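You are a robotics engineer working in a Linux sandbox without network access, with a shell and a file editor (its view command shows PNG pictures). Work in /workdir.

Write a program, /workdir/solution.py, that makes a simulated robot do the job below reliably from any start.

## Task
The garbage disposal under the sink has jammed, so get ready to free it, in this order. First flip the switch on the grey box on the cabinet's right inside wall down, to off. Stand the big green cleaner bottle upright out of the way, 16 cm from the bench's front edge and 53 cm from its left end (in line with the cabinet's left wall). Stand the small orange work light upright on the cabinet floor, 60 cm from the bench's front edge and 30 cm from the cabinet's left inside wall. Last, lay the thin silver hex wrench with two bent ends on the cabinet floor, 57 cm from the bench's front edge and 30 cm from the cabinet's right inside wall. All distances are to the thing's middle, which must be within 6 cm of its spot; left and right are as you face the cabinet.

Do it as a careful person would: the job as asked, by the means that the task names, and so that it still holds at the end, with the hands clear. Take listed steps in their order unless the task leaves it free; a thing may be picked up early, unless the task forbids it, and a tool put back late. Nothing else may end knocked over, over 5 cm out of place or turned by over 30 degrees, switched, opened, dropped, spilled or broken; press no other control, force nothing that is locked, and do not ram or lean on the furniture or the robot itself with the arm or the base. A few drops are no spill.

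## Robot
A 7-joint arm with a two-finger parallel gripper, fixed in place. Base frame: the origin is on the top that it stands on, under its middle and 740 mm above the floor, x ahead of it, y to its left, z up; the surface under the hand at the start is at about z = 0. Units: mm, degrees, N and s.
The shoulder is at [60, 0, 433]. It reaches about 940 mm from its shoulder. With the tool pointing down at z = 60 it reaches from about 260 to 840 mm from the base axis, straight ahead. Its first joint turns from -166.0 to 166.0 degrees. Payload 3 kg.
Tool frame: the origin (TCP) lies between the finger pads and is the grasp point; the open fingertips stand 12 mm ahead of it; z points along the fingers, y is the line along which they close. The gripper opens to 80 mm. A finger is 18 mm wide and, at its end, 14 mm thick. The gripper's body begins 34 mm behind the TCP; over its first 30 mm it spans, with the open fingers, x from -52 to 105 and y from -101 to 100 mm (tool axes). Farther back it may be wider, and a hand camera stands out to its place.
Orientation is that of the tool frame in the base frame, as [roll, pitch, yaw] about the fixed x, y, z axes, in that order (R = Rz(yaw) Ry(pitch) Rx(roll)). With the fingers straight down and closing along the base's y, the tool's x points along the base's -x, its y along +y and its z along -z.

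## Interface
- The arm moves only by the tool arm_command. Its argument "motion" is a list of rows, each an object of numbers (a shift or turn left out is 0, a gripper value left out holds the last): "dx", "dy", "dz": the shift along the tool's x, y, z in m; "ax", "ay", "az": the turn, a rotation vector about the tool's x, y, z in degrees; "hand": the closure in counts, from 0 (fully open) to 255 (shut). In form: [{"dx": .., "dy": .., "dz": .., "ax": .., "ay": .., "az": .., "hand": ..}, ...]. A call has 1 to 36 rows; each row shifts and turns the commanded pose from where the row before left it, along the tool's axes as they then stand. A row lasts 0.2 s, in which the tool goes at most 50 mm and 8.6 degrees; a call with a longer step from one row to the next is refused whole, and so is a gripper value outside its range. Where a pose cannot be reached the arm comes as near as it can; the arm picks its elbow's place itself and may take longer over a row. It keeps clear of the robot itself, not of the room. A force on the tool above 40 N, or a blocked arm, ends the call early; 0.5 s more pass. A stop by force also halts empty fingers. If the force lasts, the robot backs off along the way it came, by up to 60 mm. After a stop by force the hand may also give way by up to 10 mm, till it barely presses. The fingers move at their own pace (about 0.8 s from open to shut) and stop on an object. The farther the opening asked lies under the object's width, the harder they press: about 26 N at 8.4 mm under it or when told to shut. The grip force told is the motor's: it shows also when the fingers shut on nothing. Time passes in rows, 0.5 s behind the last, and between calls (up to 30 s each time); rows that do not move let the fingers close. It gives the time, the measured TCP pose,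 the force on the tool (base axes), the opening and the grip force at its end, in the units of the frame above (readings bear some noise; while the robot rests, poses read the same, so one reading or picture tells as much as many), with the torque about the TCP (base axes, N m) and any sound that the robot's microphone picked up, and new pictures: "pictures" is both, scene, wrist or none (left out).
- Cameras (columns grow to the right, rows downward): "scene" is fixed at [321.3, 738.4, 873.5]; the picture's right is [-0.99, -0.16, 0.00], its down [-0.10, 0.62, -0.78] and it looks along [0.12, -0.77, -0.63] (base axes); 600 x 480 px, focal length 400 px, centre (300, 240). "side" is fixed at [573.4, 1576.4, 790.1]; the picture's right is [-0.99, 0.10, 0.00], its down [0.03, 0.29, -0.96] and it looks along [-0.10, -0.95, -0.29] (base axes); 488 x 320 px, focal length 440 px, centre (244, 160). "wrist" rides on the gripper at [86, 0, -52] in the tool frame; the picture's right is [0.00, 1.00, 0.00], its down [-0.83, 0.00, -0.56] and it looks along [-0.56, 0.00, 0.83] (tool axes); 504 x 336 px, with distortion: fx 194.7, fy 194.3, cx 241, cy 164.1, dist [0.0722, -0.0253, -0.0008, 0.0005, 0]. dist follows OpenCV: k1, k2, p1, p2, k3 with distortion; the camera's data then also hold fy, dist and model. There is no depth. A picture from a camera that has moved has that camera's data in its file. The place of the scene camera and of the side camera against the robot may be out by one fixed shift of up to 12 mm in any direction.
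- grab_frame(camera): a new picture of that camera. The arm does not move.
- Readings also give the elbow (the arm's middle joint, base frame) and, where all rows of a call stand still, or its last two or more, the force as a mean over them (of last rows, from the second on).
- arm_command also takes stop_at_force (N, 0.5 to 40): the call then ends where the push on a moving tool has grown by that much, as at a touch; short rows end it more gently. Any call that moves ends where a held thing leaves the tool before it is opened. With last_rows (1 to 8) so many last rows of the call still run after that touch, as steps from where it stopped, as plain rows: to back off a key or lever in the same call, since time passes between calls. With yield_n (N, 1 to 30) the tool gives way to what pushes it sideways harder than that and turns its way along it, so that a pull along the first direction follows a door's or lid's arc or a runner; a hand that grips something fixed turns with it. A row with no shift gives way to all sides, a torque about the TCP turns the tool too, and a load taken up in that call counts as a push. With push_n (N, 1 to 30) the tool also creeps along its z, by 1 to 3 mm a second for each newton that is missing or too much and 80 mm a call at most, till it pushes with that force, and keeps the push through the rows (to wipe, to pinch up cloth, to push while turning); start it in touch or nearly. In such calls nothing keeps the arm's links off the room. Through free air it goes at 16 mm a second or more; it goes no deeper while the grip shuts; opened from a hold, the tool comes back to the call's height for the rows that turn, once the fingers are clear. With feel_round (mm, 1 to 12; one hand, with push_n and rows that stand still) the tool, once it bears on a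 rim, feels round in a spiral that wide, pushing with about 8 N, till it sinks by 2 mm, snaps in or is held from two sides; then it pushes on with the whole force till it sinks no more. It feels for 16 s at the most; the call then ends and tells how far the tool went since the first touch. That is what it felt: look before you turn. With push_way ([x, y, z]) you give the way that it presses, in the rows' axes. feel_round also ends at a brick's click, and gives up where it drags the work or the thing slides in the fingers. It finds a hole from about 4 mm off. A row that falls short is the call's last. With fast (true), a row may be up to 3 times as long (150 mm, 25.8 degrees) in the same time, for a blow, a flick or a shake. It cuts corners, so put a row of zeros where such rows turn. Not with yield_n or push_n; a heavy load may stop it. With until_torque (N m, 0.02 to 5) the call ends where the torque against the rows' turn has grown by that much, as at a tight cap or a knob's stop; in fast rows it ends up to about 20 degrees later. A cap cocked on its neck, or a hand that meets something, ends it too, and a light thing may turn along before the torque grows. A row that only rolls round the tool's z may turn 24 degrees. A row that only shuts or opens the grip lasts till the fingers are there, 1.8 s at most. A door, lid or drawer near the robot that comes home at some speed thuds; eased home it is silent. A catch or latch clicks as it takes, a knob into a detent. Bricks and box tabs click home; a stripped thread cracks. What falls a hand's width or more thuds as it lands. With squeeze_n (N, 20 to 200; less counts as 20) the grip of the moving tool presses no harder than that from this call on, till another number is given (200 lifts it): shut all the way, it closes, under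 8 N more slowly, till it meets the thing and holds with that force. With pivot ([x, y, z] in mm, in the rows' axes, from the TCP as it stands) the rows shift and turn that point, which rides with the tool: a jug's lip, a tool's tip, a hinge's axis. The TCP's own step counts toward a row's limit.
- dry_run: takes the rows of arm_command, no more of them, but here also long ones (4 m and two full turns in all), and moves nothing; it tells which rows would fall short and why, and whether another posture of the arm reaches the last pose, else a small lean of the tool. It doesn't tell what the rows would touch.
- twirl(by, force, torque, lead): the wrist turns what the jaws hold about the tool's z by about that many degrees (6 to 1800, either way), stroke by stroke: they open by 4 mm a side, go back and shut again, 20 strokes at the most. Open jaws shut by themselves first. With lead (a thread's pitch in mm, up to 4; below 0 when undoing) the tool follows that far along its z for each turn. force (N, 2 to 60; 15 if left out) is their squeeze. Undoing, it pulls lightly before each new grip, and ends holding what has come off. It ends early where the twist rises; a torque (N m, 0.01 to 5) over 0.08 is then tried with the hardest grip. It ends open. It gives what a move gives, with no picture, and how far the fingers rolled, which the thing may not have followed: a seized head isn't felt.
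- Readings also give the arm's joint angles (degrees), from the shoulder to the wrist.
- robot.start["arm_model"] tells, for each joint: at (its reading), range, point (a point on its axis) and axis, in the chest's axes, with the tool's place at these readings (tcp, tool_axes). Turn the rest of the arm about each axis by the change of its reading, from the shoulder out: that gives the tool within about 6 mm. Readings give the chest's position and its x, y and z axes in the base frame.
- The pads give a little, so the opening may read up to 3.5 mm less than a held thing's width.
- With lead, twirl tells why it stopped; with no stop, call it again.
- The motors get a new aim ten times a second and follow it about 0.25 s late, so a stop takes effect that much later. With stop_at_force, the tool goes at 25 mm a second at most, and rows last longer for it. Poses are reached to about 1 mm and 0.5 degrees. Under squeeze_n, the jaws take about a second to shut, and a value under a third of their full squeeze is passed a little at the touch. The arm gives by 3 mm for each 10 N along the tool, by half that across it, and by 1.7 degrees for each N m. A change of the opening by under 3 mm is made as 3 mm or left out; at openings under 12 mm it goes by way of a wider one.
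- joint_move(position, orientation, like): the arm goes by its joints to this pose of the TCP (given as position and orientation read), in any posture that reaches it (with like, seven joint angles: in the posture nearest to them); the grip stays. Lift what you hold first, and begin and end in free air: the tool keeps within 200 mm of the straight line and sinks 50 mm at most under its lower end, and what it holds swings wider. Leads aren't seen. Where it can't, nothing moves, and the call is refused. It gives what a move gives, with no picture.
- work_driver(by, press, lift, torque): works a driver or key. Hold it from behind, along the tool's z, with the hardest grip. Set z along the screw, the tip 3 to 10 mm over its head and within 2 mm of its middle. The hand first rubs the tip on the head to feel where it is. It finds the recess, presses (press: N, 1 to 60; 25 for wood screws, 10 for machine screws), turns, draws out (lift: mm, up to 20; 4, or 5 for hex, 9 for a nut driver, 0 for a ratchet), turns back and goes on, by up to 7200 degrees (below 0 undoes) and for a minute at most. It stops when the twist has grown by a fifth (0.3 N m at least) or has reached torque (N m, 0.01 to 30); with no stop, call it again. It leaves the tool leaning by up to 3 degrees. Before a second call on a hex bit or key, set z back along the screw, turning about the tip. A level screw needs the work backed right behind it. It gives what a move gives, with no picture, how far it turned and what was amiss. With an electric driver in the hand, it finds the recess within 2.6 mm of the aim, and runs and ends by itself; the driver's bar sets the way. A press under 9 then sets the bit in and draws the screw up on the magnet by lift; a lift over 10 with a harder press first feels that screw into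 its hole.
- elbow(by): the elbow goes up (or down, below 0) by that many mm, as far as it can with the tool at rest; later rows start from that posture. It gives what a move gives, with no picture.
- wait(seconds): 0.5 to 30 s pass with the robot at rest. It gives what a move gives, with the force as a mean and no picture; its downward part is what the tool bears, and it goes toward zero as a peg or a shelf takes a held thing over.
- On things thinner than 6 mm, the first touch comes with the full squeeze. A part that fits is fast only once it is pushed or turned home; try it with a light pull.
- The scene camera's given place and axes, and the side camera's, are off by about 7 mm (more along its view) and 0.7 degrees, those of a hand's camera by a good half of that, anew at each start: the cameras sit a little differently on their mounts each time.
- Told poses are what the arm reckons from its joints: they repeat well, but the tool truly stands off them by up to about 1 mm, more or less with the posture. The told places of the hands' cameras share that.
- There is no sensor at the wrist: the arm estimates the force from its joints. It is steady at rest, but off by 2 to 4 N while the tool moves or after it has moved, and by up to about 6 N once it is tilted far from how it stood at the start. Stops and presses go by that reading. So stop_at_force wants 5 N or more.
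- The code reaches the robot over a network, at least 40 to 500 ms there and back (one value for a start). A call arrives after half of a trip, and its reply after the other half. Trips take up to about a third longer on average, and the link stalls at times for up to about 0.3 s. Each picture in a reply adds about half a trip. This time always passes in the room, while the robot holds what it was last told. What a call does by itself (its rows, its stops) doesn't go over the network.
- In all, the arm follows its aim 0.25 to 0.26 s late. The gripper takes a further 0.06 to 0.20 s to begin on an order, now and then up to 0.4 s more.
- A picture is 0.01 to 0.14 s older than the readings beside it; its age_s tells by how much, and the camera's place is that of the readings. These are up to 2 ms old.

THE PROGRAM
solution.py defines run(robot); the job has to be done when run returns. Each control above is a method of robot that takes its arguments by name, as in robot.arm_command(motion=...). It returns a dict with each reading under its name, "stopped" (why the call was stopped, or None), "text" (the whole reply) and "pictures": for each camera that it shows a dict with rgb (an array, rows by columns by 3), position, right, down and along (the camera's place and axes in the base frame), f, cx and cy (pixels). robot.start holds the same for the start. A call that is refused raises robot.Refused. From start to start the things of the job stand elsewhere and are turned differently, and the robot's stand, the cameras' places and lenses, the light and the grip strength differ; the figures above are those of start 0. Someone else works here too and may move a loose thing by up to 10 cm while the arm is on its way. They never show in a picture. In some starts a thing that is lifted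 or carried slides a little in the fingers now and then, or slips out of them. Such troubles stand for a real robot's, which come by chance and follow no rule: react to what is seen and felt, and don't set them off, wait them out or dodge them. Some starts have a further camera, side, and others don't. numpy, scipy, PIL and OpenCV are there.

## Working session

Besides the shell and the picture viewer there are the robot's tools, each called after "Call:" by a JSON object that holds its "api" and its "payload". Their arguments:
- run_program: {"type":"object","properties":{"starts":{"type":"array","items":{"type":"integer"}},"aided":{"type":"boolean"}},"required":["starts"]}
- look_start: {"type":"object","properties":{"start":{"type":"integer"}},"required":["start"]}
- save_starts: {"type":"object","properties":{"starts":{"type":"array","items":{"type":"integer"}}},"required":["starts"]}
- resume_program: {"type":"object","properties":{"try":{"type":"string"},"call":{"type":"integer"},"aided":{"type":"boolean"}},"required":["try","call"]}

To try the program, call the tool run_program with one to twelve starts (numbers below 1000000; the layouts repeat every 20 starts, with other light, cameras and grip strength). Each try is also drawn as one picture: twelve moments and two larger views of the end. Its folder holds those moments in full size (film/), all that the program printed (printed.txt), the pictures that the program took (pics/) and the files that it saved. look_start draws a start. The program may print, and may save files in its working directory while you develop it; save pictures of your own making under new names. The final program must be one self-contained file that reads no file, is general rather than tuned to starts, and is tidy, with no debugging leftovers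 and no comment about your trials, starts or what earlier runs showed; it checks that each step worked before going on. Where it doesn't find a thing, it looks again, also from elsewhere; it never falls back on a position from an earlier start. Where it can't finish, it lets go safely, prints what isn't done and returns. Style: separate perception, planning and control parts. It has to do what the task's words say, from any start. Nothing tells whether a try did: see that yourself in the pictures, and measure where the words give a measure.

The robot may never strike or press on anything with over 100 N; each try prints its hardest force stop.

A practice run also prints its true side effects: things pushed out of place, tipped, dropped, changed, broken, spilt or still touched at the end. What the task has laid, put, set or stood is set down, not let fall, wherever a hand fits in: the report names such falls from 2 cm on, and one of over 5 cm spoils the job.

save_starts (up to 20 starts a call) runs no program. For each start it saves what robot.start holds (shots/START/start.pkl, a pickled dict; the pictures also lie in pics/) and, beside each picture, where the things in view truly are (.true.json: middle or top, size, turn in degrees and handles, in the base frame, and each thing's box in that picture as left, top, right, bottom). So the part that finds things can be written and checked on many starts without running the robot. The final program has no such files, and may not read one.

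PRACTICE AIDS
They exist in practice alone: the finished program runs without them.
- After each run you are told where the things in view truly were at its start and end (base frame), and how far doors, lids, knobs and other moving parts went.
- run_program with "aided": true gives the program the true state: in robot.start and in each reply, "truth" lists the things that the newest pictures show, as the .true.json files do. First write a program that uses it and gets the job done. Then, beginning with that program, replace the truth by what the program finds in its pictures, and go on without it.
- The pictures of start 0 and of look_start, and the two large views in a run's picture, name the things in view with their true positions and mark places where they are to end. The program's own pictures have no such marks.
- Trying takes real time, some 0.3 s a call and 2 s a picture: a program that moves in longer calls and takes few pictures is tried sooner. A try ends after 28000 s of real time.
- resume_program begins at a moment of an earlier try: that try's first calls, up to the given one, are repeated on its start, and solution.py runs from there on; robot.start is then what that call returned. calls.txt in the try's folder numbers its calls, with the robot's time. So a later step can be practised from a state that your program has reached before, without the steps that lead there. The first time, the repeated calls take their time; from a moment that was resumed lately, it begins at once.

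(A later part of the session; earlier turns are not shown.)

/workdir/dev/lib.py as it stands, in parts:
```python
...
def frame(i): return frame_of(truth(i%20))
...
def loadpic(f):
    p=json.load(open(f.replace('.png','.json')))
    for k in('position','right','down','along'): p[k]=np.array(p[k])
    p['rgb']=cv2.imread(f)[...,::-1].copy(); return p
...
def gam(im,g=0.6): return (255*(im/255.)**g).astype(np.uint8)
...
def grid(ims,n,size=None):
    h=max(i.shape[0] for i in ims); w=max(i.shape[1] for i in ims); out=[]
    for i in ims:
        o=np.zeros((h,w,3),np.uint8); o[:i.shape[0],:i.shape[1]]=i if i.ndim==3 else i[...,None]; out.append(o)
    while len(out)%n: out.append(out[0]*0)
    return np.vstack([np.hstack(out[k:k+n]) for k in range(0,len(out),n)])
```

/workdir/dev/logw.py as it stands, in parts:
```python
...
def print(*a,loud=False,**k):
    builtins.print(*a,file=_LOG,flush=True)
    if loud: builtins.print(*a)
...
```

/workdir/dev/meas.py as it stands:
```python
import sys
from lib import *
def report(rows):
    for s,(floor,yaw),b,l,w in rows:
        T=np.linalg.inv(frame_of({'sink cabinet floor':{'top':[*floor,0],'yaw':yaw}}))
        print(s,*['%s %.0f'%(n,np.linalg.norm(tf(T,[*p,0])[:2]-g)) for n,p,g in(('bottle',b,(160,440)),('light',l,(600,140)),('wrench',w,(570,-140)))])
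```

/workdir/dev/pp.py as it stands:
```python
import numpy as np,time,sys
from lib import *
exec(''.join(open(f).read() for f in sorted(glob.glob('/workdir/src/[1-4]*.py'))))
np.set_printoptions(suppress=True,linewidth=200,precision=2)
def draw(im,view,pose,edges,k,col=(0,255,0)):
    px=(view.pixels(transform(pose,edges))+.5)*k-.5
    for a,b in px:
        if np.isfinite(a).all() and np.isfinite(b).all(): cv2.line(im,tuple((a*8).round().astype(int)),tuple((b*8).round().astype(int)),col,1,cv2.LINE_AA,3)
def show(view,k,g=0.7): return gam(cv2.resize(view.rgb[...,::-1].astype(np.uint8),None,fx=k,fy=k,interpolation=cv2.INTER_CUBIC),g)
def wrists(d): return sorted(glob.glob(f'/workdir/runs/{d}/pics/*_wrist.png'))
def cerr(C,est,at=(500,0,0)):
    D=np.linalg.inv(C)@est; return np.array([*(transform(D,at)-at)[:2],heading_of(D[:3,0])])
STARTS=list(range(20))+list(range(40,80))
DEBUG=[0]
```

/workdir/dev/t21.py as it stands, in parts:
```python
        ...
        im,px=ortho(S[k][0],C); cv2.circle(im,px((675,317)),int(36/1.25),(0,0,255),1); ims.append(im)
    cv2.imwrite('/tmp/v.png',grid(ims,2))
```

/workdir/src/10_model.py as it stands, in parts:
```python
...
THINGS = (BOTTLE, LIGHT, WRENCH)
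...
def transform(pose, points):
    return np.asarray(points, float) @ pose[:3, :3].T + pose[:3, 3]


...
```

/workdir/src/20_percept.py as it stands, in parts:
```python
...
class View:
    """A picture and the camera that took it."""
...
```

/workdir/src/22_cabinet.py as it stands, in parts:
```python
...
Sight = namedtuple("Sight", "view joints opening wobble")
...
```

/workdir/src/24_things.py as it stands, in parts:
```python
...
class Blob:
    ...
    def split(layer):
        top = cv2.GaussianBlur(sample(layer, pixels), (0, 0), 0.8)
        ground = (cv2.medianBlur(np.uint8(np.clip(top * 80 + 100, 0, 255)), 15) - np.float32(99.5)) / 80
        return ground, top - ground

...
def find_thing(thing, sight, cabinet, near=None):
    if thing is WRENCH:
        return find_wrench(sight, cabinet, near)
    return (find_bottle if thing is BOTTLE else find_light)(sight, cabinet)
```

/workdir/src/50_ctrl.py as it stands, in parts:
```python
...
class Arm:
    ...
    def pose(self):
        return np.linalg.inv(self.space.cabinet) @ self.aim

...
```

```bash
cd /workdir/dev; export OMP_NUM_THREADS=1; python - <<'E'
from meas import *
A=((480,50),-90);B=((375,-304),-135);Cc=((339,-339),-135);D=((480,0),-90)
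report([(1010,A,(48,584),(480,291),(450,10)),(1011,B,(448,383),(540,-138),(324,-315)),(1012,Cc,(400,344),(504,-171),(287,-349)),(1013,Cc,(405,351),(510,-168),(290,-348)),
(1014,Cc,(414,351),(512,-170),(293,-344)),(1015,D,(41,535),(478,242),(452,-41)),(1016,D,(49,552),(480,243),(452,-38)),(1017,Cc,(397,347),(502,-173),(285,-350)),(1018,D,(40,536),(476,238),(454,-43)),(1019,Cc,(413,350),(508,-172),(288,-350))])
E
cat > t35.py <<'E'
from pp import *
for d in sorted(glob.glob('/workdir/runs/02[34]_*')):
    F=sorted(glob.glob(d+'/pics/*_wrist.png')); s=int(d[-4:]); print(s,len(F))
    if len(F)<=21: continue
    C=frame(s%20); calls=[l.split()[-1][0] for l in open(d+'/calls.txt')]; prev=0
    for f in F[9:]:
        n=int(f[-13:-10]); p=loadpic(f); v=View(p); si=Sight(v,np.array([0,-60,0,160,0,90,0.]),80,0)
        e=transform(np.linalg.inv(C),v.pose[:3,3]); out=[]
        for T in THINGS[:2]:
            try: r=find_thing(T,si,C)
            except Exception as x: r=None
            out.append(None if r is None else np.round(r[:2]).astype(int).tolist())
        print('   ',n,''.join(calls[prev:n]).ljust(24),e.round(),*out); prev=n
E
python t35.py
```

```text
1010 bottle 10 light 1 wrench 0
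1011 bottle 6 light 6 wrench 4
1012 bottle 14 light 5 wrench 4
1013 bottle 6 light 2 wrench 2
1014 bottle 5 light 3 wrench 4
1015 bottle 5 light 3 wrench 2
1016 bottle 15 light 3 wrench 3
1017 bottle 14 light 8 wrench 6
1018 bottle 4 light 4 wrench 5
1019 bottle 5 light 3 wrench 4
1000 24
    42 jgajjgagggjgajjjjjgaaaagajjjjjjgagaaaajaaa [582. 268. 340.] [729, 358] None
    45 aaa                      [625. 299. 346.] [726, 358] None
    62 gajjjjjgagaagajga        [ 31. 492. 402.] [168, 429] [427, 205]
    71 gaaaaaaag                [337. 170. 218.] None [412, 213]
    74 ajj                      [336. 170. 169.] None [479, 147]
    77 gag                      [336. 170. 249.] None [482, 144]
    81 aaaa                     [407.  99. 219.] None [484, 142]
    83 aa                       [407. 100. 169.] None [484, 142]
    93 agjjjjjgjj               [526.  88. 208.] None [598, 135]
    98 gg                       [404. -24. 166.] None [592, 130]
    100                          [407. -26. 115.] None None
    110                          [ 584. -230.  155.] None None
    117                          [249. 190. 532.] [163, 429] [590, 133]
    120                          [241.  -4. 552.] None [595, 134]
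    121                          [241.  -4. 552.] None [595, 133]
1001 21
1002 21
1003 24
    44 jgajjgagggjgajjjjjjjgaaaagajjjjjjgagaaaajajj [586. 275. 340.] [720, 352] None
    47 jja                      [628. 302. 345.] [719, 352] None
    79 jjajjajajajaaagajjjjjgagaaaaaaag [ 36. 498. 402.] [158, 434] None
    87 ajgagaaa                 [424. 347. 220.] None [449, 263]
    90 aaa                      [428. 348. 169.] None [451, 263]
    99 agajjgaga                [534. 302. 238.] None [516, 227]
    103 aaaa                     [518. 314. 219.] None [516, 225]
    105 aa                       [519. 312. 170.] None [517, 224]
    115 gjjjjjgjjg               [639. 219. 209.] None [605, 140]
    120 g                        [392. 219. 166.] None [615, 141]
    122                          [392. 224. 116.] None None
    132                          [561. -54. 155.] None None
    139                          [254. 195. 532.] [159, 437] [611, 139]
    142                          [247.   2. 552.] None [608, 144]
    143                          [247.   2. 553.] None [608, 143]
1004 21
1005 24
    45 jgajjgagggjgajjjjjjgaaaagajjjjjjjjgagaaaajaaa [585. 274. 340.] [720, 353] None
    48 aaa                      [628. 297. 345.] [720, 353] None
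    65 gajjjjjgagaaaaaaa        [ 57. 532. 402.] [163, 440] None
    73 gajgagaa                 [363. 273. 219.] None [447, 243]
    76 aaa                      [362. 267. 169.] None [447, 243]
    86 aagajjgaga               [439. 240. 239.] None [506, 234]
    89 aaa                      [421. 255. 219.] None [507, 233]
    91 aa                       [422. 256. 169.] None [507, 233]
    101 agjjjjjgjj               [519. 161. 209.] None [602, 138]
    106 gg                       [306. 165. 166.] None [606, 137]
    108                          [306. 165. 116.] None None
    118                          [ 486. -132.  155.] None None
    125                          [252. 192. 532.] [166, 441] [599, 142]
    128                          [245.  -2. 552.] None [601, 138]
    129                          [245.  -2. 552.] None [602, 139]
1006 21
1007 24
    46 jjjjjjgajjgagggjgajjjjjgaaaagajjjjjgagaaaajaaj [601. 282. 362.] [717, 351] None
    49 jaj                      [638. 300. 360.] [717, 352] None
    71 aaaagajjjjgagaagajjjga   [ 87. 327. 420.] [155, 433] None
    78 gaaaaja                  [467. 214. 218.] None [423, 280]
    81 aaa                      [454. 199. 169.] None [453, 208]
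    84 gaj                      [454. 200. 248.] None [452, 207]
    90 jgagaa                   [433. 292. 219.] None [454, 205]
    93 aaa                      [434. 292. 168.] None [454, 204]
    105 aagjjjgjjjgg             [543. 208. 209.] None [600, 141]
    110                          [369. 146. 165.] None None
    112                          [373. 150. 115.] None None
    122                          [551. -54. 155.] None None
    126                          [248. 191. 532.] [153, 438] [597, 142]
    131                          [243.  -2. 551.] None [602, 149]
    132                          [243.  -2. 551.] None [601, 149]
1008 21
1009 21
1010 27
    42 jgajjgagggjgajjjjjjjgaaaagajjjjjgagaaaaaaa [579. 279. 340.] [729, 362] None
    45 gaj                      [624. 304. 345.] [722, 357] None
    55 gagaaaaaaa               [556. 271. 382.] [667, 356] None
    59 gajg                     [543. 252. 340.] [669, 358] None
    62 aga                      [581. 284. 345.] [667, 356] None
    72 aaajjaajjj               [544. 264. 373.] [675, 355] None
    76 jaja                     [546. 257. 340.] [680, 359] None
    78 aa                       [587. 287. 345.] [675, 354] None
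    101 agajjjjjjjjgagaaaaaaaga  [ 28. 394. 402.] [168, 437] None
    113 jjjgagaaaaaa             [365. 369. 218.] None [426, 311]
    115 ag                       [367. 371. 169.] None [426, 311]
    125 jjjjjgjjjg               [536. 199. 209.] None [596, 143]
    131 g                        [373. -17. 166.] None [612, 146]
    133                          [376. -17. 115.] None [597, 134]
    143                          [ 548. -221.  154.] None None
    150                          [250. 195. 532.] [170, 433] [604, 137]
    154                          [244.   1. 552.] None [598, 140]
    155                          [244.   1. 552.] None [598, 140]
1011 21
1012 27
    43 jgajjgagggjgajjjjjjjgaaaagajjjjjjgagaaaajaa [580. 268. 340.] [714, 352] None
    46 aaa                      [628. 300. 345.] [715, 353] None
    62 agajjjjjjjgagaaa         [ 56. 528. 402.] [157, 431] [450, 274]
    73 aaaagajgaga              [359. 260. 219.] None [453, 269]
    76 aaa                      [362. 262. 169.] None [453, 268]
    86 aaagajgaga               [511. 129. 238.] None [582, 152]
    89 aaa                      [492. 146. 219.] None [583, 152]
    92 aaa                      [492. 146. 169.] None [584, 153]
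    101 gajjgagaa                [514. 125. 239.] None [598, 141]
    104 aaa                      [507. 132. 219.] None [599, 142]
    107 aag                      [508. 133. 169.] None [600, 142]
    116 jjjjjgjjg                [515. 125. 208.] None [606, 134]
    121 g                        [377. -46. 166.] None [615, 148]
    123                          [380. -44. 115.] None [609, 150]
    133                          [ 559. -230.  155.] None [603, 138]
    140                          [250. 188. 532.] [163, 431] [605, 136]
    143                          [244.  -6. 552.] None [603, 129]
    144                          [244.  -6. 552.] None [604, 130]
1013 21
1014 21
1015 21
1016 21
1017 21
1018 21
1019 21
```

```bash
cd /workdir/dev; python - <<'E'
from lib import *
ims=[]
for d in sorted(glob.glob('/workdir/runs/02[34]_*')):
    im=cv2.imread(sorted(glob.glob(d+'/film/*.png'))[-1]); im=gam(cv2.resize(im,(320,256),interpolation=cv2.INTER_AREA),.8)
    cv2.putText(im,d[-4:],(4,18),0,.6,(0,255,255),2); ims.append(im)
cv2.imwrite('/tmp/v.png',grid(ims,5))
E
cd ..; cmp solution.py runs/024_start1019/solution.py && cmp solution.py runs/023_start1000/solution.py && echo same
```

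```text
same
```

View /tmp/v.png

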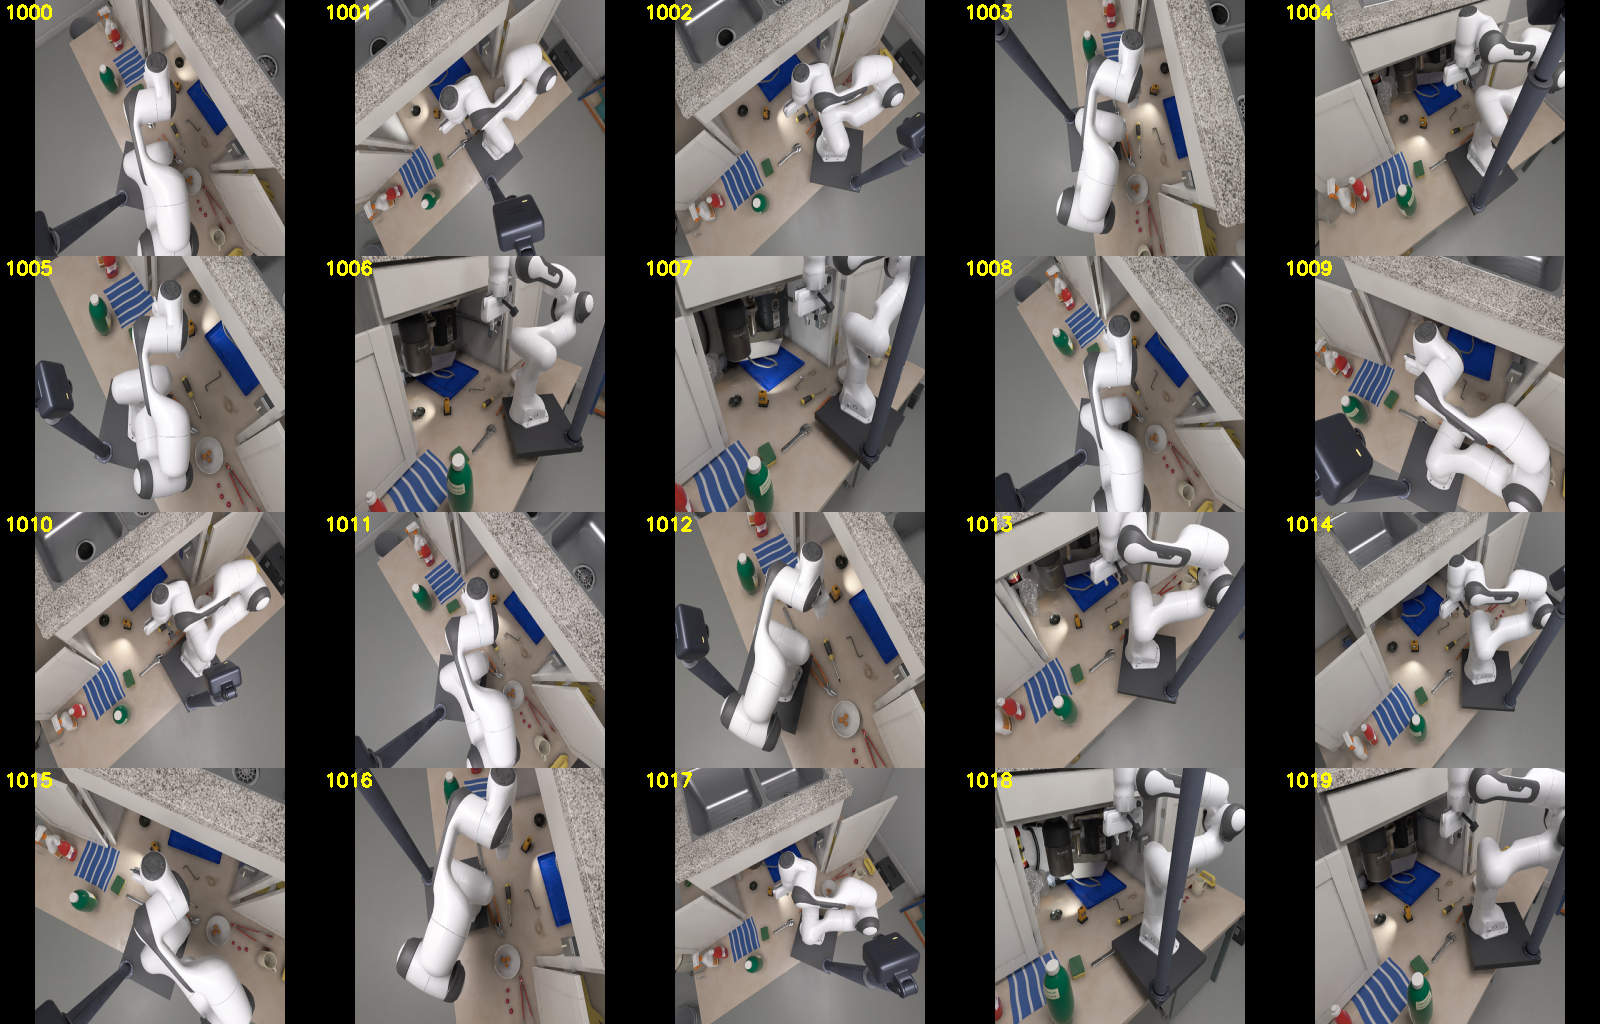

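View /workdir/runs/024_start1010/film.png

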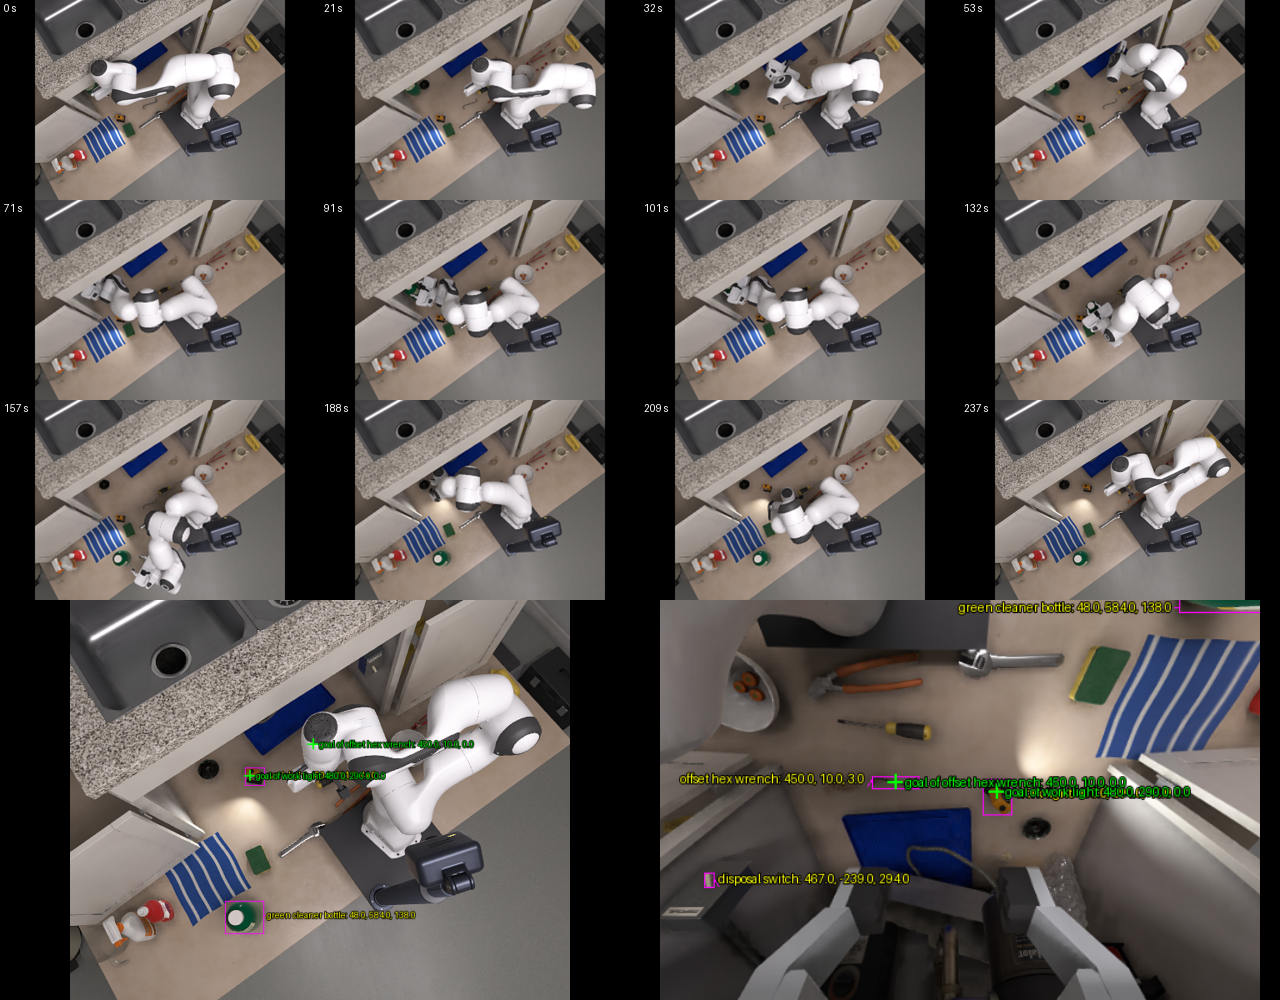

